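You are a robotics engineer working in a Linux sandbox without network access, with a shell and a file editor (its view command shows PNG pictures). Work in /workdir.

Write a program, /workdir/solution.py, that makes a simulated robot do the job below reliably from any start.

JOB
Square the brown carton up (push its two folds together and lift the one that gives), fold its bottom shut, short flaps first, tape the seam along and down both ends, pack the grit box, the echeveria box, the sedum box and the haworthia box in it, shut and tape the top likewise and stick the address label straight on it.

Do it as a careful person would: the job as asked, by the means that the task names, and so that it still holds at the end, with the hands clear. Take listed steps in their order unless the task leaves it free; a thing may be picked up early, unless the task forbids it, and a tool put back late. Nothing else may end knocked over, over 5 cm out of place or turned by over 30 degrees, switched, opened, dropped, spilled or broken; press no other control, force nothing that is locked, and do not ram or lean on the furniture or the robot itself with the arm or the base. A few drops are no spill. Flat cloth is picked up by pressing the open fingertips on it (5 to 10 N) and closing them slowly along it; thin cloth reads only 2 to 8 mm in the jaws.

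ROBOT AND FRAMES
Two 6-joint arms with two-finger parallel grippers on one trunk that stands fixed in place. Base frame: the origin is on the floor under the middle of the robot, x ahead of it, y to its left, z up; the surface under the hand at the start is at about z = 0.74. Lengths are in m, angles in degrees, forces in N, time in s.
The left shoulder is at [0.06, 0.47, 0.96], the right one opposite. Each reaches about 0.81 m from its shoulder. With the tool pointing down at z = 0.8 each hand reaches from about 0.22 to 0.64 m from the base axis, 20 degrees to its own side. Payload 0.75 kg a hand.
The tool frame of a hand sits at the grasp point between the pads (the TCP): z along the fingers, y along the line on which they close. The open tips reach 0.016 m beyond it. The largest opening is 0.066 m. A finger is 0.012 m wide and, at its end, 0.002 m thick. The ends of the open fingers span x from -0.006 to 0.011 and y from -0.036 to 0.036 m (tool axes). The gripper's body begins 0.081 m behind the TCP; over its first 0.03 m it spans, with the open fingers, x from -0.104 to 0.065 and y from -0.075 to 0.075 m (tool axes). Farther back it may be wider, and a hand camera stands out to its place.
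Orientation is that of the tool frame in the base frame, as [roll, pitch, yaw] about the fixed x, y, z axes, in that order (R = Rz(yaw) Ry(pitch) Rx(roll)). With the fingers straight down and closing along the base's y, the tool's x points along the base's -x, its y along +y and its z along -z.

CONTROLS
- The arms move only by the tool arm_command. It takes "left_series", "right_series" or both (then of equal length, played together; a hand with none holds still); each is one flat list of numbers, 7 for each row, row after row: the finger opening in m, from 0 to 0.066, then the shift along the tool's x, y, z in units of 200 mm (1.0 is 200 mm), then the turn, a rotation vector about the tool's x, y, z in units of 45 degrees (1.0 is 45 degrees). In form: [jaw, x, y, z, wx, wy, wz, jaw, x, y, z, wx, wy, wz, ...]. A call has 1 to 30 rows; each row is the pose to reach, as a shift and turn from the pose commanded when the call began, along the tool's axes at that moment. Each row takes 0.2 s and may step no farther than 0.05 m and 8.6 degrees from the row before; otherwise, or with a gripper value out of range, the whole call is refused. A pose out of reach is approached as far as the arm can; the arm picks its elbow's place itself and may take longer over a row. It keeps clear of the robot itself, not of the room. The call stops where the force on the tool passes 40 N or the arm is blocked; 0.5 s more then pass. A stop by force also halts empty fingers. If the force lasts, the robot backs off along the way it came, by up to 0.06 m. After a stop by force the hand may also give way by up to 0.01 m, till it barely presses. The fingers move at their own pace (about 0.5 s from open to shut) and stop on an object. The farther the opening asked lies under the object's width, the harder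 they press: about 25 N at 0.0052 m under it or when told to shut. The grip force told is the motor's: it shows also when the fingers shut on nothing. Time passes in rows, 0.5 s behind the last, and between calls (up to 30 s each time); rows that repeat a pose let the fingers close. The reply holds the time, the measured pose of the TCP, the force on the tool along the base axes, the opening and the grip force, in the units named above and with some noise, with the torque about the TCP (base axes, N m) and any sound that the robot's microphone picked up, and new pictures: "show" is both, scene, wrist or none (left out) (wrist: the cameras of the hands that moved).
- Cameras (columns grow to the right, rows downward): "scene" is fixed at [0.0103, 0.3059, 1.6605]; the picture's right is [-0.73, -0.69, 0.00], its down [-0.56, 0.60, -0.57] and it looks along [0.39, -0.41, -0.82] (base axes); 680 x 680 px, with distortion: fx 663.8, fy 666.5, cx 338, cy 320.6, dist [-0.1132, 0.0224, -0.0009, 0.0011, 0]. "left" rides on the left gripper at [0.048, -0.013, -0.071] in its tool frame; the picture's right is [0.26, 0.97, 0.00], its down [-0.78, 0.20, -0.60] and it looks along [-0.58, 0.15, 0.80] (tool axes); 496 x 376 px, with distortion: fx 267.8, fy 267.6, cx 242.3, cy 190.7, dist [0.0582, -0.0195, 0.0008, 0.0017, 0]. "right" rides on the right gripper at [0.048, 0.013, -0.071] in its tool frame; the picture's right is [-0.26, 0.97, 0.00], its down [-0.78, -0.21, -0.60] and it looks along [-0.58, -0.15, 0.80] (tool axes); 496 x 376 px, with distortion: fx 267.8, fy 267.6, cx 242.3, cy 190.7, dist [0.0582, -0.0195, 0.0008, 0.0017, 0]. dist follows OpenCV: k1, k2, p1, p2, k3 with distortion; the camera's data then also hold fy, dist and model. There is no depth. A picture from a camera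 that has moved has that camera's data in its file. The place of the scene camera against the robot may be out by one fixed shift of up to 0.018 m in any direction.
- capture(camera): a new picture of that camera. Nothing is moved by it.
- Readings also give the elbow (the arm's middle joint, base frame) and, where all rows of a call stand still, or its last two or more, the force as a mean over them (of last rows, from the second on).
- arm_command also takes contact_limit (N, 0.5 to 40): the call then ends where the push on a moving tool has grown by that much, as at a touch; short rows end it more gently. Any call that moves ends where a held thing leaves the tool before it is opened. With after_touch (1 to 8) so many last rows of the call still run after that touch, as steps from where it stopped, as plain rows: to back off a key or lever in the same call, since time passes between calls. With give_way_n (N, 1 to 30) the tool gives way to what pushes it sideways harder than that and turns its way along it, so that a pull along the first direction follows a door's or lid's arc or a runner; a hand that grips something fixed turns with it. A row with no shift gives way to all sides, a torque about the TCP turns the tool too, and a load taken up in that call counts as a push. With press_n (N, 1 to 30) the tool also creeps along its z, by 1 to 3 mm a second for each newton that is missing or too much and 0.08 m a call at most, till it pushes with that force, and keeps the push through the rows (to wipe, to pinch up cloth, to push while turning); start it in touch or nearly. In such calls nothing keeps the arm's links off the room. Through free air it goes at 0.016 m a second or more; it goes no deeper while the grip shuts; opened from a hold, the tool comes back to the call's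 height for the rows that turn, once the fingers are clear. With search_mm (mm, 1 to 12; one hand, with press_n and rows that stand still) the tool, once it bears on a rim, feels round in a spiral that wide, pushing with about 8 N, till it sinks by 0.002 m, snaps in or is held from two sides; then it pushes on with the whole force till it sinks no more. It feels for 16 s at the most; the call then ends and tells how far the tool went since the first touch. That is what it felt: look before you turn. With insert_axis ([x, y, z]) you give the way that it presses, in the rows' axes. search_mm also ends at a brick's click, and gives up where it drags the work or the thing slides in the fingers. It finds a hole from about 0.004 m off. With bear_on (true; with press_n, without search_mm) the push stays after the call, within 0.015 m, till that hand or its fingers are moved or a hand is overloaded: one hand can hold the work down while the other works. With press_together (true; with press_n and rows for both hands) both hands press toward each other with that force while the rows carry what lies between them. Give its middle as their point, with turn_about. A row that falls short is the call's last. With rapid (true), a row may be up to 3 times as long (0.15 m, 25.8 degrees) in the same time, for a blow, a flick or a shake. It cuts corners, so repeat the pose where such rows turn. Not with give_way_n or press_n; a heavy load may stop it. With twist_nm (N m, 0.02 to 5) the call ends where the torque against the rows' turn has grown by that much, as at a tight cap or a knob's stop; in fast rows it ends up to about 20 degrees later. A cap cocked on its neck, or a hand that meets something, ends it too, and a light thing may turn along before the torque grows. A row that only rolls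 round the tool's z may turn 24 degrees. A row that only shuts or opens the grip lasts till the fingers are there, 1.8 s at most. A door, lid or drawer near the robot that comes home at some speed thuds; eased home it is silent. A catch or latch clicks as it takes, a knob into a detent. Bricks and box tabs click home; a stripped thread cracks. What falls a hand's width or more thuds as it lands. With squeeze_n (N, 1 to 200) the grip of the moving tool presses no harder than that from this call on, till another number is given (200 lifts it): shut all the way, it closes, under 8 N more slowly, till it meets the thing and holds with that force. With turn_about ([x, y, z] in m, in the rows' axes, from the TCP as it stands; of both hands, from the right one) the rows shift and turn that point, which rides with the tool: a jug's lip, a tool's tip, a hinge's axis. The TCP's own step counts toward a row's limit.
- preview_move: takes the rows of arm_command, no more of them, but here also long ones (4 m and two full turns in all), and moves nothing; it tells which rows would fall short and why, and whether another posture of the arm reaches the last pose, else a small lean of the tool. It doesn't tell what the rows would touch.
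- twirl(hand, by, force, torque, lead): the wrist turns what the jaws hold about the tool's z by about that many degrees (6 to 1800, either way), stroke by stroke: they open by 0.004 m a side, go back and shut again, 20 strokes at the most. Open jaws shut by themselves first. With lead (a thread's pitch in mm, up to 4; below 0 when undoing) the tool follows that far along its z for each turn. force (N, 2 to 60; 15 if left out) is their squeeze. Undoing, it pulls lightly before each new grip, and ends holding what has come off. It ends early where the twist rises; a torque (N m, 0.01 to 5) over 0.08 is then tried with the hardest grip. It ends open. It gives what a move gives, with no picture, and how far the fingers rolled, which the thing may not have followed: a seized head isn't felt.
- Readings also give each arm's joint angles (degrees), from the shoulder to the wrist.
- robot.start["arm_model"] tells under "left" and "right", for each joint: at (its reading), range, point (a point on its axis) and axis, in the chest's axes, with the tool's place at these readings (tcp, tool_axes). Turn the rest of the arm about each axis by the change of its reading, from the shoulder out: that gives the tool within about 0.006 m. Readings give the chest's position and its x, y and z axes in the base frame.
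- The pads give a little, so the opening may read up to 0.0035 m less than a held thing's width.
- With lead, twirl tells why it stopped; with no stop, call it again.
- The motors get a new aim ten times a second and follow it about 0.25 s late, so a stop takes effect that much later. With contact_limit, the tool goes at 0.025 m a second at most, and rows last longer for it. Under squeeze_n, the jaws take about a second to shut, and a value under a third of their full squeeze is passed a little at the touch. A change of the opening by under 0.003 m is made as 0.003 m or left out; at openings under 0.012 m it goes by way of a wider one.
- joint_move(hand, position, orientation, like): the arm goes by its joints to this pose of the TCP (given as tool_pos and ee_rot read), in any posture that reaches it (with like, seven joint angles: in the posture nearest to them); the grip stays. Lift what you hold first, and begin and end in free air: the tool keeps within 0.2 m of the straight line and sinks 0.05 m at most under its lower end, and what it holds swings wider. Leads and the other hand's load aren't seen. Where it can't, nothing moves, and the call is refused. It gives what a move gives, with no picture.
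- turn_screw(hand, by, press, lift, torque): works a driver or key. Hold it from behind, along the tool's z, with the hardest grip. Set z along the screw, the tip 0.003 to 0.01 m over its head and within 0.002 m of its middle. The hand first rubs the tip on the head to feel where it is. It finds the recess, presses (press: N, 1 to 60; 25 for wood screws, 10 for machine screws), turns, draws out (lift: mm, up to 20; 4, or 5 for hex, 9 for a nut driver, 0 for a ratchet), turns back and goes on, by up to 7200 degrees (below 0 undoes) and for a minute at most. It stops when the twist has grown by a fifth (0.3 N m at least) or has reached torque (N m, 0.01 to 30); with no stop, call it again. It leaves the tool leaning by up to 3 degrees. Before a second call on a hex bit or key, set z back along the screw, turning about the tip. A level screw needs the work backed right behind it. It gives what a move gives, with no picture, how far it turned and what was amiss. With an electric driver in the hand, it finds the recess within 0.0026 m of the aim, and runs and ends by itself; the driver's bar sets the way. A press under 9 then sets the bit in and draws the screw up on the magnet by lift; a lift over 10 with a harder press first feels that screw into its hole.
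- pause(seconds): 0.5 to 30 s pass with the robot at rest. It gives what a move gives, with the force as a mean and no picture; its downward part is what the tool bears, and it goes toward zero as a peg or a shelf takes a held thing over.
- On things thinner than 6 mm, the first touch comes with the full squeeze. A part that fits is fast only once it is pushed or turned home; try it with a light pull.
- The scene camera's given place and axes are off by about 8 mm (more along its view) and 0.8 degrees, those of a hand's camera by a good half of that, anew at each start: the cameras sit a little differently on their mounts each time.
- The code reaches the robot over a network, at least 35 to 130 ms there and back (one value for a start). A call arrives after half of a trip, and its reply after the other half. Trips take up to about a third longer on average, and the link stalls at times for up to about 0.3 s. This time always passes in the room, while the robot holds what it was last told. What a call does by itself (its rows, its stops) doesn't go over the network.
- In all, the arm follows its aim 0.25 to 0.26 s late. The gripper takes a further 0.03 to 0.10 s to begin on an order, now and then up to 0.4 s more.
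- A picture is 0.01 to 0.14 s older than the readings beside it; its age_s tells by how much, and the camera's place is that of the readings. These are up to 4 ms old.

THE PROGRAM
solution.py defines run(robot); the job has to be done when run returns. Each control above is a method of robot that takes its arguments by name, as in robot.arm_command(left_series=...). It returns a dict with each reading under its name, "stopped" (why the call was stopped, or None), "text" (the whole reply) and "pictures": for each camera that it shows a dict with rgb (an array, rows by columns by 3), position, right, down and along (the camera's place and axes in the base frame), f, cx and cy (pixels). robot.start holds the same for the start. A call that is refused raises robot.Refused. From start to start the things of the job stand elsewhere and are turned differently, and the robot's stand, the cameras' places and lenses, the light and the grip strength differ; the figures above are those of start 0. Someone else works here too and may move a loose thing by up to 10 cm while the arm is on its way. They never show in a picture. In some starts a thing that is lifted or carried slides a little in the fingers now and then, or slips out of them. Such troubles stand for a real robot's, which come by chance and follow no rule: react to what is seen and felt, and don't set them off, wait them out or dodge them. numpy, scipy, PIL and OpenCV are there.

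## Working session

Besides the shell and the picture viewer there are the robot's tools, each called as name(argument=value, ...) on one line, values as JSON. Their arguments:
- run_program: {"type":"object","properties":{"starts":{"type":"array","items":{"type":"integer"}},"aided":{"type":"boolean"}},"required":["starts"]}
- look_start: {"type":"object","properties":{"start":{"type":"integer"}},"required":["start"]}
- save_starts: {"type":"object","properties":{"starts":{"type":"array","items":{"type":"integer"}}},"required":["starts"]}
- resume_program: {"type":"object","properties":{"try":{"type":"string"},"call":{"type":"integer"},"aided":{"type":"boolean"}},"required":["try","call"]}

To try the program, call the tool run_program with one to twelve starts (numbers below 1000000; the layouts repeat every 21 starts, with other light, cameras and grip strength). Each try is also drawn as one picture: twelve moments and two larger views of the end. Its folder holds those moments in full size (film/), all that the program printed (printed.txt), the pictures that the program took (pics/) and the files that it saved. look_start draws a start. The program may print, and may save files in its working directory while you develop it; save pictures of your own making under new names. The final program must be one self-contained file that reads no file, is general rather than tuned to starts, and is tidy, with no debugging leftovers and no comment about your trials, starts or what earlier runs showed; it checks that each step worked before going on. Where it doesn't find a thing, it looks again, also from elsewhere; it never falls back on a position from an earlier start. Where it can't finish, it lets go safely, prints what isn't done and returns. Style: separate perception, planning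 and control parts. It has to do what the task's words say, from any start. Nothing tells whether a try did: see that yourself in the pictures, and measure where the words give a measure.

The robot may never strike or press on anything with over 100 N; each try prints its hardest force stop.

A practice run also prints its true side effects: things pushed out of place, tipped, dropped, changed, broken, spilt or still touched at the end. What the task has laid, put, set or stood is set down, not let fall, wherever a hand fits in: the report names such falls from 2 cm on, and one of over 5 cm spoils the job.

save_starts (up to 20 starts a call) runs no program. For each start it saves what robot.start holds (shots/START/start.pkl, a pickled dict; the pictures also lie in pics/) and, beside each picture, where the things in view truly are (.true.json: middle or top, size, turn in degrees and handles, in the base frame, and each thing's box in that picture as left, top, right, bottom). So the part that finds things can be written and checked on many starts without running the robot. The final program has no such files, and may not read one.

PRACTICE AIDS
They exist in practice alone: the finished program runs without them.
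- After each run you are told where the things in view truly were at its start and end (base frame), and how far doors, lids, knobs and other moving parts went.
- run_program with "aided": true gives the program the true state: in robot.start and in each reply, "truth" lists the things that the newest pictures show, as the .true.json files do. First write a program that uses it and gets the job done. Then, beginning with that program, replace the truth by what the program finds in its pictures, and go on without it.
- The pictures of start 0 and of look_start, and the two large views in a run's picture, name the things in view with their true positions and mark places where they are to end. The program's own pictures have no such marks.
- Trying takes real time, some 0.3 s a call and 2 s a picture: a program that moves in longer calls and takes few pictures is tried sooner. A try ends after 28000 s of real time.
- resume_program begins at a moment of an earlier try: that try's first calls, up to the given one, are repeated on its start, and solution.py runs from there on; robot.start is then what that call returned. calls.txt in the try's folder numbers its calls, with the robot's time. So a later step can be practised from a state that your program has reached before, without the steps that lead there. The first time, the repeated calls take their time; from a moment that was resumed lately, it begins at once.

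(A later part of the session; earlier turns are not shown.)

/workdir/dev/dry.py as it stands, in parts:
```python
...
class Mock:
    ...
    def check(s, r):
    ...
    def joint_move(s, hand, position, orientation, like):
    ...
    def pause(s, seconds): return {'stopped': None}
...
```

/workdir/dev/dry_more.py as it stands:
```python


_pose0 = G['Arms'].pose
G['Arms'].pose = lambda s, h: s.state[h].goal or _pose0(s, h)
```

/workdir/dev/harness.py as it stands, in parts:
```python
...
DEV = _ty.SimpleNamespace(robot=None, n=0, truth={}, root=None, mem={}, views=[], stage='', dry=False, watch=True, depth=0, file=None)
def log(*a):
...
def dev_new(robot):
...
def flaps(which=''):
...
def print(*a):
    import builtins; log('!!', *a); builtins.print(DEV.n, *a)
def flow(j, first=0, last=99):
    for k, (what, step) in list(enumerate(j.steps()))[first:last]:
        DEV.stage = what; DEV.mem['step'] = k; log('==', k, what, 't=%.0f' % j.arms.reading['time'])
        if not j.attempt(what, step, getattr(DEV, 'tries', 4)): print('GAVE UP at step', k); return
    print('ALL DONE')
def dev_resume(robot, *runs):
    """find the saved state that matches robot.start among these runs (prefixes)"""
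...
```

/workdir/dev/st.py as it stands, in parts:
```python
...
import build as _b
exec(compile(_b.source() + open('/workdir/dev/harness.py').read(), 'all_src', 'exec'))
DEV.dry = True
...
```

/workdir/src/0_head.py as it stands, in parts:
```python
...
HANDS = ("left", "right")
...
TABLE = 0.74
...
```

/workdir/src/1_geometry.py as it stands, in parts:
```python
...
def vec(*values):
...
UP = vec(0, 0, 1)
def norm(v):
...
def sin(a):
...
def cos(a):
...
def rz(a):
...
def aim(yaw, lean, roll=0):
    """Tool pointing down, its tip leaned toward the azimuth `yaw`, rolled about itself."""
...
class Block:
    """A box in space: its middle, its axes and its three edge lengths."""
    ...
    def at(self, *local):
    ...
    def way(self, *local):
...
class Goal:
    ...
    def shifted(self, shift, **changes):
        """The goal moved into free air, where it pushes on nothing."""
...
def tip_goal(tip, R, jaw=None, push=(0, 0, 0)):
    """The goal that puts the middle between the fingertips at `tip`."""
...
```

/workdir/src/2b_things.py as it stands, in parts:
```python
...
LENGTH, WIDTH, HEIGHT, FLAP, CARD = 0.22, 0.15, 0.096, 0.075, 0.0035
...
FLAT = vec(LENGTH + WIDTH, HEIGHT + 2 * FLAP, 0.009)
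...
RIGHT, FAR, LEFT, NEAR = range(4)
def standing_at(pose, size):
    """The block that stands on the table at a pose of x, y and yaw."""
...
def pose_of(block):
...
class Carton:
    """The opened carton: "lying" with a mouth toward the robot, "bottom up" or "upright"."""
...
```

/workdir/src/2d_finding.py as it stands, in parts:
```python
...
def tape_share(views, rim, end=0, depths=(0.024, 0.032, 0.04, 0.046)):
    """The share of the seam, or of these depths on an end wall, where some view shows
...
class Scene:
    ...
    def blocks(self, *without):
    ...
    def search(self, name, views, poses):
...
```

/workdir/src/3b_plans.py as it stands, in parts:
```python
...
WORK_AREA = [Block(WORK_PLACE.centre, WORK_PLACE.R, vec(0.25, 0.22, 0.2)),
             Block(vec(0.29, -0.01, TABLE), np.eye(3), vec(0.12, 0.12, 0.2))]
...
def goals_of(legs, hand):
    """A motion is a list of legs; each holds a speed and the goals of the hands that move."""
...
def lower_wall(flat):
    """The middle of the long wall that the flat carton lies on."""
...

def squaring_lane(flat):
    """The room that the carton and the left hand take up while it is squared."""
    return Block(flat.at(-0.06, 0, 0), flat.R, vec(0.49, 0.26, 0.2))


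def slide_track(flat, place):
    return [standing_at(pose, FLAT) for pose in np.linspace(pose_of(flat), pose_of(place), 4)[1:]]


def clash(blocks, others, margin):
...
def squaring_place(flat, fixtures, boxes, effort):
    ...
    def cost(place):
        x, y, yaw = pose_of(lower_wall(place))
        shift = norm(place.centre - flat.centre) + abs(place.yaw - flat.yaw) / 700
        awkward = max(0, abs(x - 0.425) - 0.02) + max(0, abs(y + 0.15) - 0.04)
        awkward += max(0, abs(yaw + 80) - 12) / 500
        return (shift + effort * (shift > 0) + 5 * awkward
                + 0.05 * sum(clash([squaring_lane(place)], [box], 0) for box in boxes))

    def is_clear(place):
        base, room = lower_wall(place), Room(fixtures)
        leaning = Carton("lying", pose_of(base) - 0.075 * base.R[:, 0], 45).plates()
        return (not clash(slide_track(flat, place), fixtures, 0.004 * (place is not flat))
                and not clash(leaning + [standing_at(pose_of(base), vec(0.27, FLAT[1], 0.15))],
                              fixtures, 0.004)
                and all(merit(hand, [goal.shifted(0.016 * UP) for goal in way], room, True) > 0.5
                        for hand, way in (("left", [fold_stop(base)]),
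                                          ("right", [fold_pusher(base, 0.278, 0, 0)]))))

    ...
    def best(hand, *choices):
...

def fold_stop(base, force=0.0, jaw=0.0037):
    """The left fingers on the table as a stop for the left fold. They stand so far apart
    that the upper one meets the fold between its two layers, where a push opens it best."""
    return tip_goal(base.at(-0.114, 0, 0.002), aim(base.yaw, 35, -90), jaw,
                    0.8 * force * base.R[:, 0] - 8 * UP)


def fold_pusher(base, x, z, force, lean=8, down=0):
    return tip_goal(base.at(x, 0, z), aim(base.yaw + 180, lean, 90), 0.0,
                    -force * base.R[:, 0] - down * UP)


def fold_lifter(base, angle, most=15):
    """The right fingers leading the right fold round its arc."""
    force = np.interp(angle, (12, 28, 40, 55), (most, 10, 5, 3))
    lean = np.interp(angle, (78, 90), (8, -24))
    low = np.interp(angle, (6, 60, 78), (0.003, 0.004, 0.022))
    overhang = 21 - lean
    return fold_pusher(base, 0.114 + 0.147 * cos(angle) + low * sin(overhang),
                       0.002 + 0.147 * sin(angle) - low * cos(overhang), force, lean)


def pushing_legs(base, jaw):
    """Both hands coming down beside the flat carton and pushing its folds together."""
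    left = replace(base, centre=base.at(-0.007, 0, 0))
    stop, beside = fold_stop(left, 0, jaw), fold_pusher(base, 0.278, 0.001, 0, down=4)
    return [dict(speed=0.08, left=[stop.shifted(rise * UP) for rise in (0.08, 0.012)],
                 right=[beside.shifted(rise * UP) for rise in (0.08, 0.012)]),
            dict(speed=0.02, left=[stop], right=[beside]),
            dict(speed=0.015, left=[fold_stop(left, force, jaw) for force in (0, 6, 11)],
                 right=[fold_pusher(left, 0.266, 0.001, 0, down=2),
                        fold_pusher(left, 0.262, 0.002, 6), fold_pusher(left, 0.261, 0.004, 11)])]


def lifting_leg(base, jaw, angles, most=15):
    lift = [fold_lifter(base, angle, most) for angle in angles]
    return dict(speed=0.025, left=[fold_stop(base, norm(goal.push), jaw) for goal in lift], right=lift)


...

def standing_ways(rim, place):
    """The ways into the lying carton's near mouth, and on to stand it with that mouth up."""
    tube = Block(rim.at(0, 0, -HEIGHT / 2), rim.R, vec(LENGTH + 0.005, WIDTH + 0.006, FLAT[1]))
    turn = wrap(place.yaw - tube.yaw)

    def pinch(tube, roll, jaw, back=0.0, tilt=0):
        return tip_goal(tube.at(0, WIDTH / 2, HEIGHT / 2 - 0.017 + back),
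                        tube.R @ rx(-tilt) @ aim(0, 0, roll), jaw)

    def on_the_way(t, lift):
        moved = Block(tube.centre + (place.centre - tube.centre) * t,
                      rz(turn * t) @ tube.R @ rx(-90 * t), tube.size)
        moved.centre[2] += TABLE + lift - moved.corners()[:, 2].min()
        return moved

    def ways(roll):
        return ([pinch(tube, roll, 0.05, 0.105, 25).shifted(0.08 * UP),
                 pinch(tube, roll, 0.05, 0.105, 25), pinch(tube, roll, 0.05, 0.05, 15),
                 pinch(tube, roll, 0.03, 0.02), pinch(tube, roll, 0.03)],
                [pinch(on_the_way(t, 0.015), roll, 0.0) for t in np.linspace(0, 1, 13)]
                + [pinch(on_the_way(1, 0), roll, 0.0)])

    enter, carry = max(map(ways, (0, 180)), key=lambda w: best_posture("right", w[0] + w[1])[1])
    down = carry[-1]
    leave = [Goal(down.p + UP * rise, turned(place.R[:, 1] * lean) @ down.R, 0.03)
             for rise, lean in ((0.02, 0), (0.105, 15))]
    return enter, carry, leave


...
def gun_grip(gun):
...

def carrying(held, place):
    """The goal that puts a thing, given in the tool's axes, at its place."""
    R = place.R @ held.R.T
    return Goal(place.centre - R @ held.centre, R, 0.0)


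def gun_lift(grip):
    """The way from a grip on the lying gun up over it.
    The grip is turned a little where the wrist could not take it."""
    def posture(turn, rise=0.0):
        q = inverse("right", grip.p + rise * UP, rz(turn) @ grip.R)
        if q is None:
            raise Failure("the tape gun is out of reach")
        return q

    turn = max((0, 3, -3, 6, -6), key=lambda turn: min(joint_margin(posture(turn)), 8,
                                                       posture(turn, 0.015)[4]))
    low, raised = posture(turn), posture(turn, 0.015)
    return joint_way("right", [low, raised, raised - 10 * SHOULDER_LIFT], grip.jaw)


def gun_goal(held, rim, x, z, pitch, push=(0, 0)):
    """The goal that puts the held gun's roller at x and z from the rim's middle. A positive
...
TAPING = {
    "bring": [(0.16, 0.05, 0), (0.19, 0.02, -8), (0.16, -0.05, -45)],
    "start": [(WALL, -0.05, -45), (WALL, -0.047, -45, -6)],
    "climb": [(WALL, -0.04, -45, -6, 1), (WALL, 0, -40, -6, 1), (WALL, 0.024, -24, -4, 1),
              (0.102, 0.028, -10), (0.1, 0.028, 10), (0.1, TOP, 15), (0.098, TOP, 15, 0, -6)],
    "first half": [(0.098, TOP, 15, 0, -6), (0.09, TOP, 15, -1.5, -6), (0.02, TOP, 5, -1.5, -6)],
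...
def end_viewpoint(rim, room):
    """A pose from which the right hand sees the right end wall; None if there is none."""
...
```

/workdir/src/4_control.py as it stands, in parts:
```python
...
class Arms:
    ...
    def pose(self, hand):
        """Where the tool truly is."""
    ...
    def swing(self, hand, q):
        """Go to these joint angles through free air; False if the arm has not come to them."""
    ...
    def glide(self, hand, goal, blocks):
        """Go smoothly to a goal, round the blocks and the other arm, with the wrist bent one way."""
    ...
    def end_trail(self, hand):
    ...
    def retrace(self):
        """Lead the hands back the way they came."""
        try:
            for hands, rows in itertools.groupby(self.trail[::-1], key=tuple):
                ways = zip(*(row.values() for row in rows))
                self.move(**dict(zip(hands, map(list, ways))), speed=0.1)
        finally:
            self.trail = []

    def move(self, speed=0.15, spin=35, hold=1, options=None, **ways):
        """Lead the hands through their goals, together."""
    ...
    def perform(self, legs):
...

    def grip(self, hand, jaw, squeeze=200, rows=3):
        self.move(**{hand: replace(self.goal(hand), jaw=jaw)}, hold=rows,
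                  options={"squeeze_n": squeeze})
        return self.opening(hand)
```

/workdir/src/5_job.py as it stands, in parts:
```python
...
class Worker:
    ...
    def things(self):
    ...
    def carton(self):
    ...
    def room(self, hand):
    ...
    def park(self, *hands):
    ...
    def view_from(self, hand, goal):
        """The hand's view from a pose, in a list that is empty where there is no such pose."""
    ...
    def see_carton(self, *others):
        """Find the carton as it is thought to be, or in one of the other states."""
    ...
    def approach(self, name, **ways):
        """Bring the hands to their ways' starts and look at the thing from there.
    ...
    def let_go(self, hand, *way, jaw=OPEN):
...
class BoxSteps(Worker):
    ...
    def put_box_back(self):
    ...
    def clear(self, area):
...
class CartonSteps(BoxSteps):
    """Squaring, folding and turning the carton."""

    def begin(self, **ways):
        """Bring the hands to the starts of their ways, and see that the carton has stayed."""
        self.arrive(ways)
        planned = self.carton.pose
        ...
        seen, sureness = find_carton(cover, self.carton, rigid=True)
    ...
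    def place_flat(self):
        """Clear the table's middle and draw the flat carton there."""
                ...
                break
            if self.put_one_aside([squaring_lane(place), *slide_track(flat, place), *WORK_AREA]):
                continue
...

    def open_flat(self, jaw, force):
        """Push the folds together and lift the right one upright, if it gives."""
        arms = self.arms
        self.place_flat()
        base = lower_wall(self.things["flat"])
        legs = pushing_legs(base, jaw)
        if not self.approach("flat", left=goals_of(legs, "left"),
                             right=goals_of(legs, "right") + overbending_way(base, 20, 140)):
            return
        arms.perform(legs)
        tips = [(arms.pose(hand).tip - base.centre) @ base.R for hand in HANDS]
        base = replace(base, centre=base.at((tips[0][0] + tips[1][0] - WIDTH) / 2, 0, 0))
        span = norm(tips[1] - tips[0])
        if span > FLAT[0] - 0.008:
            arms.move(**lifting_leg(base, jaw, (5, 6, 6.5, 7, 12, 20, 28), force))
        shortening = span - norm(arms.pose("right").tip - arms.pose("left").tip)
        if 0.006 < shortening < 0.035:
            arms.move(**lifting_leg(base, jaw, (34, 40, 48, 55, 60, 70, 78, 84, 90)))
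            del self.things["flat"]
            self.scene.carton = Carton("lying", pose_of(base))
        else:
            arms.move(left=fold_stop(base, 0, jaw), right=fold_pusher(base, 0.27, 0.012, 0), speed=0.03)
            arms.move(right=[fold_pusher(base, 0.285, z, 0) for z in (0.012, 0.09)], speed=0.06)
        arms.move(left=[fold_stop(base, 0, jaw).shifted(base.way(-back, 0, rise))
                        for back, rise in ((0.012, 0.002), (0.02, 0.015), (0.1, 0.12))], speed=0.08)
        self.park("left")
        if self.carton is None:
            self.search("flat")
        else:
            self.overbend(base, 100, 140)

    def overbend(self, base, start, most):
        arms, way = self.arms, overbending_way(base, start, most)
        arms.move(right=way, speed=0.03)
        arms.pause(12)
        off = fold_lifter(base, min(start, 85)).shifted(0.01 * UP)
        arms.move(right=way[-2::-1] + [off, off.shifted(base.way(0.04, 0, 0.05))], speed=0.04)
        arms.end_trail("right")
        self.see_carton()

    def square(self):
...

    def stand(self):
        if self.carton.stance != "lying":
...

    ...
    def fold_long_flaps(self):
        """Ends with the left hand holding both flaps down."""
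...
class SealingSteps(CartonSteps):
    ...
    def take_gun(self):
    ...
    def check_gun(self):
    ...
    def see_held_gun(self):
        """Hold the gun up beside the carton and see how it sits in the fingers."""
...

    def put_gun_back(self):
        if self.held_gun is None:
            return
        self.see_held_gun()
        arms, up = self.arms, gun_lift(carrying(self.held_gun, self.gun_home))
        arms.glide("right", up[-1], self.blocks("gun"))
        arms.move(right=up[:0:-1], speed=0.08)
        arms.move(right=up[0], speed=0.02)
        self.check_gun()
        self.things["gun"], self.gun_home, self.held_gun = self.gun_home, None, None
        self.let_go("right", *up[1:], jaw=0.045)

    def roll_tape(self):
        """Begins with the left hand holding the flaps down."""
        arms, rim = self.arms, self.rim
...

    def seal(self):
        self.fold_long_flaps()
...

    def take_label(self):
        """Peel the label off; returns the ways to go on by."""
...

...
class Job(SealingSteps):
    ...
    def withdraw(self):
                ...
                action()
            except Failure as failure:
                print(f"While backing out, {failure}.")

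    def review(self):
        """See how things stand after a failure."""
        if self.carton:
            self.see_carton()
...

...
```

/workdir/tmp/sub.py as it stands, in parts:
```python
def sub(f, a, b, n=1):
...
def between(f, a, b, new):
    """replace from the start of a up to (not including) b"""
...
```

View /workdir/tmp/m.png

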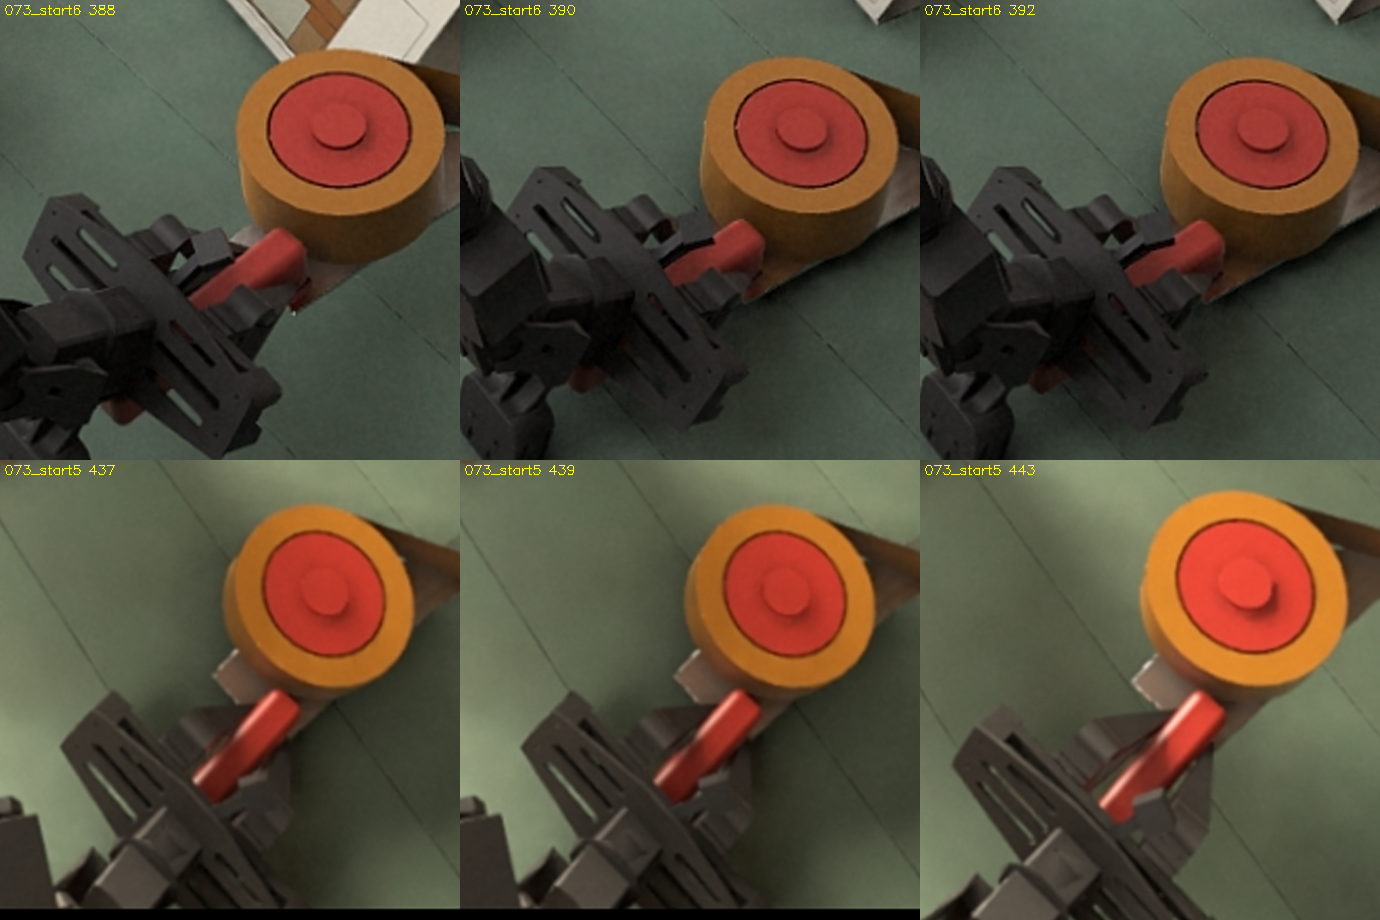

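```bash
cd /workdir && cp -r src old/src_ctx10 && ./py - <<'E'
from sub import *
between('3b_plans', 'def squaring_lane', 'def slide_track', '''def squaring_lane(base):
    """The room that the carton and the left hand take up while it is squared."""
    return [Block(base.at(0.04, 0, 0), base.R, vec(0.44, 0.26, 0.2)),
            Block(base.at(-0.215, 0, 0), base.R, vec(0.1, 0.12, 0.2))]


''')
sub('3b_plans', 'sum(clash([squaring_lane(place)], [box], 0) for box in boxes))', 'sum(clash(squaring_lane(lower_wall(place)), [box], 0) for box in boxes))')
sub('3b_plans', '(("left", [fold_stop(base)]),', '(("left", [fold_stop(base, angle=angle) for angle in (0, 90)]),')
between('3b_plans', 'def fold_stop', 'def fold_pusher', '''def fold_stop(base, force=0.0, jaw=0.0037, angle=0):
    """The left fingers on the table as a stop for the left fold. They stand so far apart
    that the upper one meets the fold between its two layers, where a push opens it best.
    As the end walls rise to the angle, the hand leans back out of their way."""
    return tip_goal(base.at(-0.114, 0, 0.002), aim(base.yaw, np.interp(angle, (45, 78), (35, 44)), -90),
                    jaw, 0.8 * force * base.R[:, 0] - 8 * UP)


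''')
between('3b_plans', 'def fold_lifter', 'def pushing_legs', '''def fold_lifter(base, angle, most=15):
    """The right fingers leading the right fold round its arc. From near square on
    they bear down on it, so that the table's friction can take over from the left stop."""
    force = np.interp(angle, (12, 28, 40, 55), (most, 10, 5, 3))
    down = np.interp(angle, (78, 90, 110, 130), (0, 8, 8, 2))
    lean = np.interp(angle, (78, 90), (8, -24))
    low = np.interp(angle, (6, 60, 78), (0.003, 0.004, 0.022))
    overhang = 21 - lean
    return fold_pusher(base, 0.114 + 0.147 * cos(angle) + low * sin(overhang),
                       0.002 + 0.147 * sin(angle) - low * cos(overhang), force, lean, down)


''')
between('3b_plans', 'def lifting_leg', 'def standing_ways', '''def catching_legs(seen, base, angle):
    """Both hands coming down beside a carton that is open to the angle, and sliding it to its base."""
    stop, beside = fold_stop(seen).shifted(seen.way(-0.015, 0, 0)), fold_lifter(base, angle).eased()
    return [dict(speed=0.08, left=[stop.shifted(rise * UP) for rise in (0.16, 0.012)],
                 right=[beside.shifted(base.way(0.035, 0, rise)) for rise in (0.08, 0)]),
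            dict(speed=0.03, left=[stop, fold_stop(base, 3)])]


def lifting_leg(base, jaw, angles, most=15):
    lift = [fold_lifter(base, angle, most) for angle in angles]
    return dict(speed=0.025, right=lift, left=[fold_stop(base, norm(goal.push[:2]), jaw, angle)
                                               for goal, angle in zip(lift, angles)])


def leaving_stop(stop, base):
    return [stop.eased().shifted(base.way(-back, 0, rise))
            for back, rise in ((0.012, 0.002), (0.02, 0.015), (0.1, 0.12))]


def overbending_ways(base):
    """The right fingers leaning the carton far past square, since its creases spring back,
    and their way off it."""
    bend = [fold_lifter(base, angle) for angle in np.linspace(100, 140, 7)]
    off = fold_lifter(base, 85).shifted(0.01 * UP)
    return bend, [goal.eased() for goal in bend[-2::-1] + [off, off.shifted(base.way(0.04, 0, 0.05))]]


''')
between('3b_plans', 'def carrying', 'def gun_lift', '')
sub('5_job', '[squaring_lane(place), *slide_track(flat, place), *WORK_AREA]', 'squaring_lane(lower_wall(place)) + slide_track(flat, place) + WORK_AREA')
between('5_job', '    def open_flat', '    def stand(self)', '''    def open_flat(self, jaw, force):
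        """Push the folds together and lift the right one, if it gives."""
        arms = self.arms
        self.place_flat()
        base = lower_wall(self.things["flat"])
        legs = pushing_legs(base, jaw)
        whole = legs + [lifting_leg(base, jaw, (20, 55, 90)), dict(right=overbending_ways(base)[0])]
        if not self.approach("flat", **{hand: goals_of(whole, hand) for hand in HANDS}):
            return
        arms.perform(legs)
        tips = [(arms.pose(hand).tip - base.centre) @ base.R for hand in HANDS]
        base = self.base = replace(base, centre=base.at((tips[0][0] + tips[1][0] - WIDTH) / 2, 0, 0))
        span = norm(tips[1] - tips[0])
        if span > FLAT[0] - 0.008:
            arms.move(**lifting_leg(base, jaw, (5, 6, 6.5, 7, 12, 20, 28), force))
        if 0.006 < span - norm(arms.pose("right").tip - arms.pose("left").tip) < 0.035:
            del self.things["flat"]
            self.raise_fold(base, 34)
        else:
            arms.move(left=fold_stop(base, 0, jaw), right=fold_pusher(base, 0.27, 0.012, 0), speed=0.03)
            arms.move(right=[fold_pusher(base, 0.285, z, 0) for z in (0.012, 0.09)], speed=0.06)
            arms.move(left=leaving_stop(arms.goal("left"), base), speed=0.08)
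            self.search("flat")

    def raise_fold(self, base, start):
        """Begins with the hands at the folds and the carton open to the angle `start`."""
        arms, (bend, off) = self.arms, overbending_ways(base)
        self.scene.carton = Carton("lying", pose_of(base))
        angles = [start] + [angle for angle in (40, 48, 55, 60, 70, 78, 84, 90, 93) if angle > start]
        arms.move(**lifting_leg(base, arms.goal("left").jaw, angles))
        arms.move(left=leaving_stop(arms.goal("left"), base), speed=0.05)
        self.park("left")
        arms.move(right=bend, speed=0.03)
        arms.pause(12)
        arms.move(right=off, speed=0.04)
        arms.end_trail("right")
        self.see_carton()

    def reopen(self):
        """Raise the fold of a carton that has sagged back."""
        seen = standing_at(self.carton.pose, np.zeros(3))
        seen = replace(seen, centre=seen.at(WIDTH / 2 * sin(self.carton.skew), 0, 0))
        back = np.clip((self.base.centre - seen.centre) @ seen.R[:, 0], 0, 0.12)
        base, start = replace(seen, centre=seen.at(back, 0, 0)), min(84 + self.carton.skew, 75)
        self.clear(squaring_lane(seen))
        legs = catching_legs(seen, base, start)
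        whole = legs + [lifting_leg(base, 0.0037, (start, 90)), dict(right=overbending_ways(base)[0])]
        self.begin(**{hand: goals_of(whole, hand) for hand in HANDS})
        self.arms.perform(legs)
        self.raise_fold(base, start)

    def square(self):
        for jaw, force in ((0.0037, 15), (0.003, 20), (0.0045, 20), (0.0037, 22)):
            if self.carton is None:
                self.open_flat(jaw, force)
        check(self.carton, "the flat carton does not open")
        if self.carton.skew < -7:
            self.reopen()
        check(abs(self.carton.skew) < 10, "the carton is not square")

''')
sub('5_job', '''    """Squaring, folding and turning the carton."""
''', '''    """Squaring, folding and turning the carton."""
    base = None             # where its lower wall lay when it opened
''')
between('5_job', '    def put_gun_back', '    def roll_tape', '''    def put_gun_back(self):
        if self.held_gun is None:
            return
        self.check_gun()
        arms, up = self.arms, gun_lift(replace(gun_grip(self.gun_home), jaw=0.0))
        for goal in (gun_goal(self.held_gun, self.rim, *TAPING["bring"][0]), up[-1]):
            arms.glide("right", goal, self.blocks("gun"))
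        arms.move(right=up[:0:-1], speed=0.06)
        arms.lower("right", up[0].shifted(0.002 * UP))
        self.check_gun()
        self.let_go("right", *up[1:], jaw=0.045)
        self.things["gun"], self.gun_home, self.held_gun = self.gun_home, None, None

''')
between('5_job', '    def seal(self)', '    def take_label', '''    def bare_stretch(self):
        """Look where tape is missing; None if nowhere."""
        views = self.see_carton()
        views += self.view_from("right", end_viewpoint(self.rim, self.room("right")))
        for end, where in ((0, "along the seam"), (-1, "down the left end"), (1, "down the right end")):
            share = tape_share(views, self.rim, end)
            if share is not None and share <= 0.7:
                return where
        return None

    def seal(self):
        if self.carton.flaps[NEAR] > 80 and not self.bare_stretch():
            return
        self.fold_long_flaps()
        self.take_gun()
        self.see_held_gun()
        self.roll_tape()
        self.put_gun_back()
        where = self.bare_stretch()
        check(not where, f"the tape does not run {where}")

''')
sub('5_job', '''        """See how things stand after a failure."""
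''', '''        """See how things stand after a failure, with empty hands."""
        self.put_box_back()
        self.put_gun_back()
''')
sub('5_job', '''            except Failure as failure:
                print(f"Could not {what}''', '''            except Exception as failure:
                print(f"Could not {what}''')
sub('5_job', '''            except Failure as failure:
                print(f"While''', '''            except Exception as failure:
                print(f"While''')
sub('4_control', '''        """Lead the hands back the way they came."""
        try:
            for hands, rows in itertools.groupby(self.trail[::-1], key=tuple):
                ways = zip(*(row.values() for row in rows))
                self.move(**dict(zip(hands, map(list, ways))), speed=0.1)
        finally:
''', '''        """Lead the hands back the way they came. A stop leaves their last orders
        unknown, so there they are given a pose outright."""
        trail = self.trail[::-1]
        try:
            for hands, rows in itertools.groupby(trail, key=tuple):
                ways = zip(*(row.values() for row in rows))
                self.move(**dict(zip(hands, map(list, ways))), speed=0.1)
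            for hand in set().union(*trail):
                self.swing(hand, self.state[hand].q)
        finally:
''')
sub('4_control', '''    def grip(self, hand''', '''    def lower(self, hand, goal):
        """Sink to the goal in short steps, but not on past a touch."""
        for step in between(self.goal(hand), goal, 4):
            if self.force(hand)[2] < 12:
                self.move(**{hand: step}, speed=0.02)

    def grip(self, hand''')
E
grep -n "class Goal" -A28 src/1_geometry.py; grep -n "carrying" src/*.py; cat go; cat dev/sub.py; sed -n 1,205p src/3a_body.py
```

```text
167:class Goal:
168-    """A pose of the TCP, the opening of the fingers, and the force and torque to exert there."""
169-    p: np.ndarray
170-    R: np.ndarray
171-    jaw: float = None
172-    push: np.ndarray = field(default_factory=lambda: np.zeros(3))
173-    twist: np.ndarray = field(default_factory=lambda: np.zeros(3))
174-
175-    def shifted(self, shift, **changes):
176-        """The goal moved into free air, where it pushes on nothing."""
177-        return replace(Goal(self.p + shift, self.R, self.jaw), **changes)
178-
179-    @property
180-    def tip(self):
181-        return self.p + self.R[:, 2] * TIP
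182-
183-
184-def tip_goal(tip, R, jaw=None, push=(0, 0, 0)):
185-    """The goal that puts the middle between the fingertips at `tip`."""
186-    return Goal(tip - R[:, 2] * TIP, R, jaw, vec(*push))
187-
188-
189-def touch_goal(point, normal, R, force=0.0, jaw=0.0):
190-    """The goal where the fingertips bear on a face at `point`, against its normal."""
191-    across = R.T @ normal
192-    corner = vec(0.0025 - 0.006 * np.clip(4 * across[0], -1, 1),
193-                 0 if jaw else -0.002 * np.clip(4 * across[1], -1, 1), TIP)
194-    return Goal(point - R @ corner, R, jaw, -force * normal)
#!/bin/sh
cd /workdir && python3 dev/build.py dev/harness.py tmp/e.py && python3 dev/dry.py $1 2>&1 | tail -${2:-8}
def sub(f, a, b, n=1):
    f = '/workdir/src/' + f + '.py' if '/' not in f else f
    s = open(f).read(); assert s.count(a) >= 1, (f, a); open(f, 'w').write(s.replace(a, b) if n == 0 else s.replace(a, b, n))
def between(f, a, b, new):
    """replace from the start of a up to (not including) b"""
    f = '/workdir/src/' + f + '.py' if '/' not in f else f
    s = open(f).read(); i = s.index(a); k = s.index(b, i + len(a)) if b else len(s); open(f, 'w').write(s[:i] + new + s[k:])
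# ----------------------------------------------------------------------------
# Planning: the robot's shape, clearances and postures
# ----------------------------------------------------------------------------

def finger_points(jaw, side, depths=(0, 0.015, 0.035, 0.055, 0.075, 0.095)):
    """Points on the edges of one wedge-shaped finger, in the tool's axes."""
    return np.array([(0.0025 + sx * (0.006 + 0.305 * min(d, 0.075)),
                      side * (jaw / 2 + across), TIP - d)
                     for d in depths for sx in (-1, 1)
                     for across in (0.07 * d, 0.002 + 0.384 * min(d, 0.08))])


RAIL = grid_points((-0.035, 0.015), np.linspace(-0.072, 0.072, 7), (-0.081, -0.115))
HOUSING = np.array([(x, y, z) for x, z in ((-0.064, -0.113), (-0.083, -0.104), (-0.102, -0.095),
                                           (-0.118, -0.122), (-0.08, -0.145))
                    for y in (-0.022, 0, 0.022)])
LENS = grid_points((0.04, 0.066), (-0.024, 0.024), (-0.078, -0.1))


PLATFORM = Block(vec(-0.12, 0, 0.8), np.eye(3), vec(0.6, 1.24, 0.066))
SHOULDER_LIFT = vec(0, 1, 0, 0, 0, 0)
SWEEP = np.radians(vec(0.55, 0.55, 0.45, 0.18, 0.22, 0.08))


@lru_cache
def gripper_points(jaw):
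    return np.vstack([finger_points(jaw, -1), finger_points(jaw, 1), RAIL, HOUSING, LENS])


def body_spheres(hand, q, jaw, cargo=np.zeros((0, 3))):
    """Centres and radii of spheres that outline an arm, its gripper and what that holds."""
    tcp, R, elbow, wrist = forward(hand, q)
    hard = np.vstack([gripper_points(round(jaw, 3)), cargo])
    links = np.vstack([np.linspace(tcp - 0.135 * R[:, 2], wrist, 3),
                       np.linspace(wrist, elbow, 8)[1:],
                       np.linspace(elbow, SHOULDER[hand], 6)[1:-1]])
    return (np.vstack([tcp + hard @ R.T, links]),
            np.r_[np.zeros(len(hard)), np.full(len(links), 0.04)])


class Room:
    """What one arm has to keep clear of: blocks, the table and the spheres of the other arm."""

    def __init__(self, blocks, spheres=None):
        blocks = [PLATFORM, *blocks]
        self.centres = np.array([block.centre for block in blocks])[:, None]
        self.axes = np.array([block.R for block in blocks])
        self.halves = np.array([block.size for block in blocks])[:, None] / 2
        self.spheres = spheres

    def gap(self, points, radii, table=True):
        d = np.abs((points - self.centres) @ self.axes) - self.halves
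        gaps = (np.linalg.norm(np.maximum(d, 0), axis=-1) + np.minimum(d.max(-1), 0)).min(0)
        if table:
            gaps = np.minimum(gaps, points[:, 2] - TABLE)
        if self.spheres is not None:
            gaps = np.minimum(gaps, (cdist(points, self.spheres[0]) - self.spheres[1]).min(1) - 0.015)
        return float((gaps - radii).min())


def follow(hand, goals, first):
    """Joint angles along the goals, from those of the first; None if the arm cannot follow."""
    path = [first]
    for goal in goals[1:]:
        if path[-1] is None:
            return None
        path.append(inverse_near(hand, goal.p, goal.R, path[-1]))
    return None if path[-1] is None else np.array(path)


def ease(path):
    """How comfortable a joint path is: degrees left to the limits and to the straight wrist."""
    if path is None:
        return -math.inf
    return min(min(joint_margin(q) for q in path) - 5, np.abs(path[:, 4]).min() - 6)


def best_posture(hand, goals):
    """The first joint angles of the easier way to follow the goals, and its ease."""
    paths = [follow(hand, densified(goals), inverse(hand, goals[0].p, goals[0].R, flipped))
             for flipped in (False, True)]
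    path = max(paths, key=lambda path: min(ease(path), 20))
    return (None if path is None else path[0]), ease(path)


def merit(hand, way, room, spaced=False):
    """How well the arm follows the goals clear of the room: 1 at best, under 0 if it cannot.
    Goals that are `spaced` closely enough are checked without those between them."""
    best = -math.inf
    for flipped in (False, True):
        first = inverse(hand, way[0].p, way[0].R, flipped)
        if best < 1 and joint_margin(first) > 5:
            path = follow(hand, way if spaced else densified(way), first)
            if ease(path) > max(0, 10 * best):
                gap = min(room.gap(*body_spheres(hand, q, way[0].jaw)) for q in path)
                best = max(best, min(1, ease(path) / 10, (gap - 0.003) / 0.012))
    return best


def steps_between(a, b, shift, turn):
    return max(1, math.ceil(norm(b.p - a.p) / shift - 1e-6),
               math.ceil(norm(turn_of(a.R.T @ b.R)) / turn - 1e-6))


def between(a, b, count):
    """`count` evenly spaced goals from just after a up to b."""
    turn = turn_of(a.R.T @ b.R)
    return [Goal(a.p + (b.p - a.p) * t, a.R @ turned(turn * t), b.jaw,
                 a.push + (b.push - a.push) * t, a.twist + (b.twist - a.twist) * t)
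            for t in np.arange(1, count + 1) / count]


def densified(goals, shift=0.03, turn=10):
    out = [goals[0]]
    for a, b in zip(goals, goals[1:]):
        out += between(a, b, steps_between(a, b, shift, turn))
    return out


def joint_way(hand, postures, jaw):
    """Goals along straight lines between joint postures."""
    path = postures[:1]
    for a, b in zip(postures, postures[1:]):
        path += list(np.linspace(a, b, 2 + int(np.abs((b - a) * SWEEP).sum() / 0.045))[1:])
    return [Goal(*forward(hand, q)[:2], jaw) for q in path]


def find_way(start, end, gap, margin=0.025):
    """Joint angles that lead from start to end in straight legs, with `gap(q)` over the margin
    but for the ends; None if none are found. Two random trees grow toward each other."""
    ends = [(q, gap(q) - 0.002) for q in (start, end)]
    rng = np.random.default_rng(0)

    def is_free(a, b):
        for q in np.linspace(a, b, 2 + int(np.abs((b - a) * SWEEP).sum() / 0.02))[:0:-1]:
            if gap(q) < min(margin, *(g + 0.1 * np.abs((q - e) * SWEEP).sum() for e, g in ends)):
                return False
        return True

    def grow(tree, target):
        nodes = np.array([branch[-1] for branch in tree])
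        branch = tree[int(np.abs((nodes - target) * SWEEP).sum(1).argmin())]
        for q in np.linspace(branch[-1], target,
                             2 + int(np.abs((target - branch[-1]) * SWEEP).sum() / 0.12))[1:]:
            if not is_free(branch[-1], q):
                return branch, False
            branch = branch + [q]
            tree.append(branch)
        return branch, True

    if is_free(start, end):
        return [end]
    for first, last in sorted(itertools.product((0, 8, 16, 24), repeat=2), key=sum)[1:]:
        way = [start, start - first * SHOULDER_LIFT, end - last * SHOULDER_LIFT, end]
        if all(map(is_free, way, way[1:])):
            return [b for a, b in zip(way, way[1:]) if (a != b).any()]
    trees = [[[start]], [[end]]]
    for attempt in range(400):
        k = attempt % 2
        target = (start + (end - start) * rng.random() - 15 * SHOULDER_LIFT
                  + rng.normal(size=6) * vec(15, 20, 20, 20, 20, 20) * (1 + attempt / 150))
        mine, _ = grow(trees[k], np.clip(target, JOINT_LOW + 6, JOINT_HIGH - 6))
        other, met = grow(trees[1 - k], mine[-1])
        if met:
            way, legs = (mine + other[-2::-1])[::1 - 2 * k], []
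            while len(way) > 1:
                way = way[next((i for i in range(len(way) - 1, 1, -1)
                                if abs(way[i][4]) > 5 and is_free(way[0], way[i])), 1):]
                legs.append(way[0])
            return legs
    return None


def stops_between(start, end, stride):
    """Joint angles that divide a leg, clear of the straight wrist if that can be done."""
    least = 1 + int(np.abs((end - start) * SWEEP).sum() / stride)
    return max((np.linspace(start, end, 1 + count)[1:] for count in range(least, least + 3)),
               key=lambda stops: min(8, np.abs(stops[:, 4]).min()))


def hide_robot(view, q, jaw):
    """Mark the pixels of a view that the arms cover."""
    covered = np.zeros(view.free.shape, np.uint8)

    def cover(points):
        local = (points - view.p) @ view.R.T
        shown = local[:, 2] > np.maximum(0.004, 0.62 * np.hypot(local[:, 0], local[:, 1]))
        if shown.sum() > 2:
            cv2.fillConvexPoly(covered, cv2.convexHull(view.project(points[shown]).astype(int)), 1)

    ball = unit(grid_points((-1, 0.01, 1), (-1, 0.01, 1), (-1, 0.01, 1)))
    for hand in HANDS:
        tcp, R, elbow, wrist = forward(hand, q[hand])
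        parts = []
        for side in (-1, 1):
            edges = finger_points(jaw[hand], side, np.linspace(0, 0.095, 20)).reshape(-1, 4, 3)
            parts.append(np.linspace(edges[:, :, None], edges[:, None], 8).reshape(-1, 3))
        if hand != view.name:
            parts += [RAIL, HOUSING, LENS]
            for a, b, radius in ((tcp - 0.125 * R[:, 2], wrist, 0.045), (wrist, elbow, 0.045),
                                 (elbow, SHOULDER[hand], 0.055)):
                cover((np.linspace(a, b, 6)[:, None] + radius * ball).reshape(-1, 3))
        for part in parts:
            cover(tcp + part @ R.T)
    view.free &= cv2.dilate(covered, np.ones((7, 7) if view.name == "scene" else (15, 15))) == 0
```

```bash
cd /workdir && ./py - <<'E'
from sub import *
sub('3b_plans', 'fold_lifter(base, angle).eased()', 'fold_lifter(base, angle)')
sub('3b_plans', 'stop.eased().shifted(', 'stop.shifted(')
sub('3b_plans', '[goal.eased() for goal in bend[-2::-1] + [off, off.shifted(base.way(0.04, 0, 0.05))]]', '[goal.shifted(0) for goal in bend[-2::-1]] + [off, off.shifted(base.way(0.04, 0, 0.05))]')
sub('/workdir/dev/harness.py', "    import builtins; log('!!', *a)", "    import builtins\n    if _sys.exc_info()[0] not in (None, Failure):\n        if DEV.dry: raise\n        log(_tb.format_exc())\n    log('!!', *a)")
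E
cat > tmp/e.py <<'E'
DRY = ('073_start2/', 246)
def trial(robot):
    DEV.tries = 3
    if not DEV.dry and robot.start['time'] < 1: return flow(dev_new(robot))
    j = dev_resume(robot, '073_start2')
    j.base = Block(vec(0.437, -0.104, TABLE), rz(-81), np.zeros(3))
    flow(j, 1, 3)
E
./go 2 12; cat dev/dry.py | head -40
```

```text
Traceback (most recent call last):
  File "/workdir/dev/dry.py", line 38, in <module>
    TH = {k: Block(*b) for k, b in pickle.load(open('/workdir/tmp/gauged.pkl', 'rb'))[int(sys.argv[1]) if sys.argv[1:] else 13].items()}
                                   ~~~~~~~~~~~~~~~~~~~~~~~~~~~~~~~~~~~~~~~~~~~~~~~~~~^^^^^^^^^^^^^^^^^^^^^^^^^^^^^^^^^^^^^^^^^^
KeyError: 2
"""run solution.py against an ideal mock robot (catches errors and reach failures)"""
import sys; sys.path.insert(0, '/workdir/dev')
import runpy, os, sys, pickle, numpy as np, io, contextlib
from scipy.spatial.transform import Rotation
os.makedirs('/tmp/dry', exist_ok=True); os.chdir('/tmp/dry')
G = runpy.run_path('/workdir/solution.py'); G = G['run'].__globals__
START = pickle.load(open('/workdir/shots/13/start.pkl', 'rb'))
class Mock:
    class Refused(Exception): pass
    start = START; width = 0.021
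    def arms(s):
        r = G['DEV'].root; return getattr(r, 'arms', r)
    def out(s, h, p, R, jaw, near):
        q = G['inverse_near'](h, p, R, near)
        if q is None: print('   MOCK: out of reach', h, p); q = near
        return {h + '_tool_pos': list(p), h + '_ee_rot': list(Rotation.from_matrix(R).as_euler('xyz', True)), h + '_joint angles': list(np.insert(q, 2, 0)), h + '_grip_width': jaw or s.width}
    def arm_command(s, **k):
        r = {'stopped': None}; a = s.arms()
        if 'squeeze_n' in k: s.width = 0.0465 if k['squeeze_n'] < 100 else 0.021
        for h in ('left', 'right'):
            if h + '_series' in k:
                rows = np.reshape(k[h + '_series'], (-1, 7)); st = a.state[h].sent; q = a.read_joints(h); assert len(rows) <= 30
                for row in rows:
                    p, R = st.p + st.R @ row[1:4] * 0.2, st.R @ G['turned'](row[4:] * 45); o = s.out(h, p, R, row[0], q); q = np.delete(o[h + '_joint angles'], 2)
                r.update(o)
        s.check(r)
        return r
    def check(s, r):
        a = s.arms(); q = {h: np.delete(r.get(h + '_joint angles', a.reading[h + '_joint angles']), 2) + a.calibration.offsets(h) for h in ('left', 'right')}
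        L, R = (G['body_spheres'](h, q[h], a.state[h].sent.jaw) for h in q); g = (G['cdist'](L[0], R[0]) - L[1][:, None] - R[1]).min()
        if g < 0.03: print('   MOCK: arms %.0f mm apart after call' % (g * 1000), G['DEV'].n + 1)
    def joint_move(s, hand, position, orientation, like):
        return dict(s.out(hand, np.array(position), Rotation.from_euler('xyz', orientation, True).as_matrix(), s.arms().opening(hand), np.delete(like, 2)), stopped=None)
    def capture(s, camera): return {'pictures': START['pictures'], 'stopped': None}
    def pause(s, seconds): return {'stopped': None}
G['DEV'].dry = True; G['Calibration'].solve = G['Calibration'].balance = lambda *a: True
Block, vec = G['Block'], G['vec']
TH = {k: Block(*b) for k, b in pickle.load(open('/workdir/tmp/gauged.pkl', 'rb'))[int(sys.argv[1]) if sys.argv[1:] else 13].items()}
G['find_table'] = lambda v: Block(vec(0.6, -0.2, 0.24), np.eye(3), vec(0.7, 1.3, 1))
def find(s, name, views, reach=None): s.things.setdefault(name, TH[name]); return True
```

```bash
cd /workdir && sed -n 40,70p dev/dry.py; ./go 19 12; cp tmp/e.py tmp/e_res.py; cat > tmp/e.py <<'E'
def trial(robot):
    flow(dev_new(robot))
E
./go 19 12; ./go 5 6; cp tmp/e_res.py tmp/e.py; ./go 19 3
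```

```text
def find(s, name, views, reach=None): s.things.setdefault(name, TH[name]); return True
G['Scene'].find = find; G['Scene'].refit = lambda s, name, views: (s.things[name], 2); G['Scene'].update = lambda *a: None
G['Scene'].uncluttered = lambda s, v: list(v); G['find_carton'] = lambda v, c, *a, **k: (c, 2); G['find_held_gun'] = lambda v, t, h: (h, 2)
G['tape_share'] = G['box_share'] = lambda *a: 1; G['find_label'] = lambda v, p, h: (Block(vec(0, 0, 0), G['rz'](p[len(p) // 2][2]), G['LABEL']), 2); G['CardCover'].__init__ = lambda *a: None; G['CardCover'].score = lambda *a: 0
exec(open('/workdir/dev/dry_more.py').read())
G['run'](Mock()); print('dry run ok, calls up to', G['DEV'].n)
322 ALL DONE
322 end at call 322 real 1 s
dry run ok, calls up to 322
   MOCK: arms 24 mm apart after call 424
774 ALL DONE
774 end at call 774 real 19 s
dry run ok, calls up to 774
   MOCK: arms 24 mm apart after call 398
753 ALL DONE
753 end at call 753 real 17 s
dry run ok, calls up to 753
322 ALL DONE
322 end at call 322 real 1 s
dry run ok, calls up to 322
```

resume_program(try="073_start2", call=246, aided=true)

```text
start 2: the program ran to its end; ended at 434 s after 95 calls; force stops 0; side effects: none; picture: runs/074_start2/film.png
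truly, at the start (base frame, m): grit box middle [0.572, 0.273, 0.756], turned -1.0 degrees; brown carton inside top [0.409, -0.055, 0.818], turned -82.0 degrees; echeveria box middle [0.447, 0.158, 0.76], turned 149.0 degrees; sedum box middle [0.429, 0.274, 0.76], turned 9.0 degrees; haworthia box middle [0.57, 0.145, 0.76], turned -144.0 degrees; address label middle [0.673, 0.179, 0.815], turned -77.0 degrees; brown carton front bottom flap middle [0.366, -0.061, 0.742], turned to 0.0 degrees (shut 90.0, open 0.0); brown carton left bottom flap middle [0.364, -0.026, 0.748], turned to 0.0 degrees (shut 90.0, open 0.0); brown carton back bottom flap middle [0.387, -0.21, 0.751], turned to 0.0 degrees (shut 90.0, open 0.0); brown carton left wall middle [0.446, -0.014, 0.748], turned to 2.0 degrees (shut 90.0, open 0.0); brown carton right bottom flap middle [0.396, -0.244, 0.744], turned to -0.0 degrees (shut 90.0, open 0.0); brown carton back wall middle [0.473, -0.197, 0.751], turned to 178.0 degrees (shut 90.0, open 0.0); brown carton right wall middle [0.478, -0.232, 0.744], turned to 2.0 degrees (shut 90.0, open 0.0); brown carton left top flap middle [0.527, -0.002, 0.748], turned to 0.0 degrees (shut 90.0, open 0.0); brown carton front top flap middle [0.536, -0.036, 0.742], turned to 0.0 degrees (shut 90.0, open 0.0); brown carton back top flap middle [0.558, -0.184, 0.751], turned to 0.0 degrees (shut 90.0, open 0.0)
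truly, at the end (base frame, m): brown carton middle [0.345, -0.208, 0.864], turned -48.0 degrees; grit box middle [0.572, 0.273, 0.756], turned -1.0 degrees; brown carton inside top [0.402, -0.157, 0.906], turned -48.0 degrees; echeveria box middle [0.408, 0.434, 0.76], turned -166.0 degrees; sedum box middle [0.429, 0.274, 0.76], turned 9.0 degrees; haworthia box middle [0.501, 0.375, 0.76], turned -165.0 degrees; address label middle [0.673, 0.179, 0.815], turned -77.0 degrees; brown carton left bottom flap middle [0.328, -0.074, 0.946], turned to 0.0 degrees (shut 90.0, open 0.0); brown carton front bottom flap middle [0.345, -0.208, 0.95], turned to 0.4 degrees (shut 90.0, open 0.0); brown carton left wall middle [0.328, -0.074, 0.864], turned to 89.6 degrees (shut 90.0, open 0.0); brown carton back bottom flap middle [0.46, -0.106, 0.95], turned to 0.1 degrees (shut 90.0, open 0.0); brown carton right bottom flap middle [0.477, -0.241, 0.946], turned to -0.0 degrees (shut 90.0, open 0.0); brown carton back wall middle [0.46, -0.106, 0.864], turned to 90.4 degrees (shut 90.0, open 0.0); brown carton left top flap middle [0.328, -0.074, 0.782], turned to 0.0 degrees (shut 90.0, open 0.0); brown carton right wall middle [0.477, -0.241, 0.864], turned to 89.6 degrees (shut 90.0, open 0.0); brown carton front top flap middle [0.346, -0.208, 0.778], turned to 0.8 degrees (shut 90.0, open 0.0)
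truly, parts that move: brown carton front bottom flap turns from 90 (shut) to 0 (open) degrees: 0 at the start, 0 to 0.4 on the way, 0.4 at the end; brown carton left bottom flap turns from 90 (shut) to 0 (open) degrees: 0 at the start, 0 to 0 on the way, 0 at the end; brown carton back bottom flap turns from 90 (shut) to 0 (open) degrees: 0 at the start, -0.9 to 0.1 on the way, 0.1 at the end; brown carton left wall turns from 90 (shut) to 0 (open) degrees: 2 at the start, 2 to 135 on the way, 89.6 at the end; brown carton right bottom flap turns from 90 (shut) to 0 (open) degrees: -0 at the start, -0 to -0 on the way, -0 at the end; brown carton back wall turns from 90 (shut) to 0 (open) degrees: 178 at the start, 45 to 178 on the way, 90.4 at the end; brown carton right wall turns from 90 (shut) to 0 (open) degrees: 2 at the start, 2 to 135 on the way, 89.6 at the end; brown carton left top flap turns from 90 (shut) to 0 (open) degrees: 0 at the start, 0 to 0 on the way, 0 at the end
341 ALL DONE
341 end at call 341 real 103 s
```

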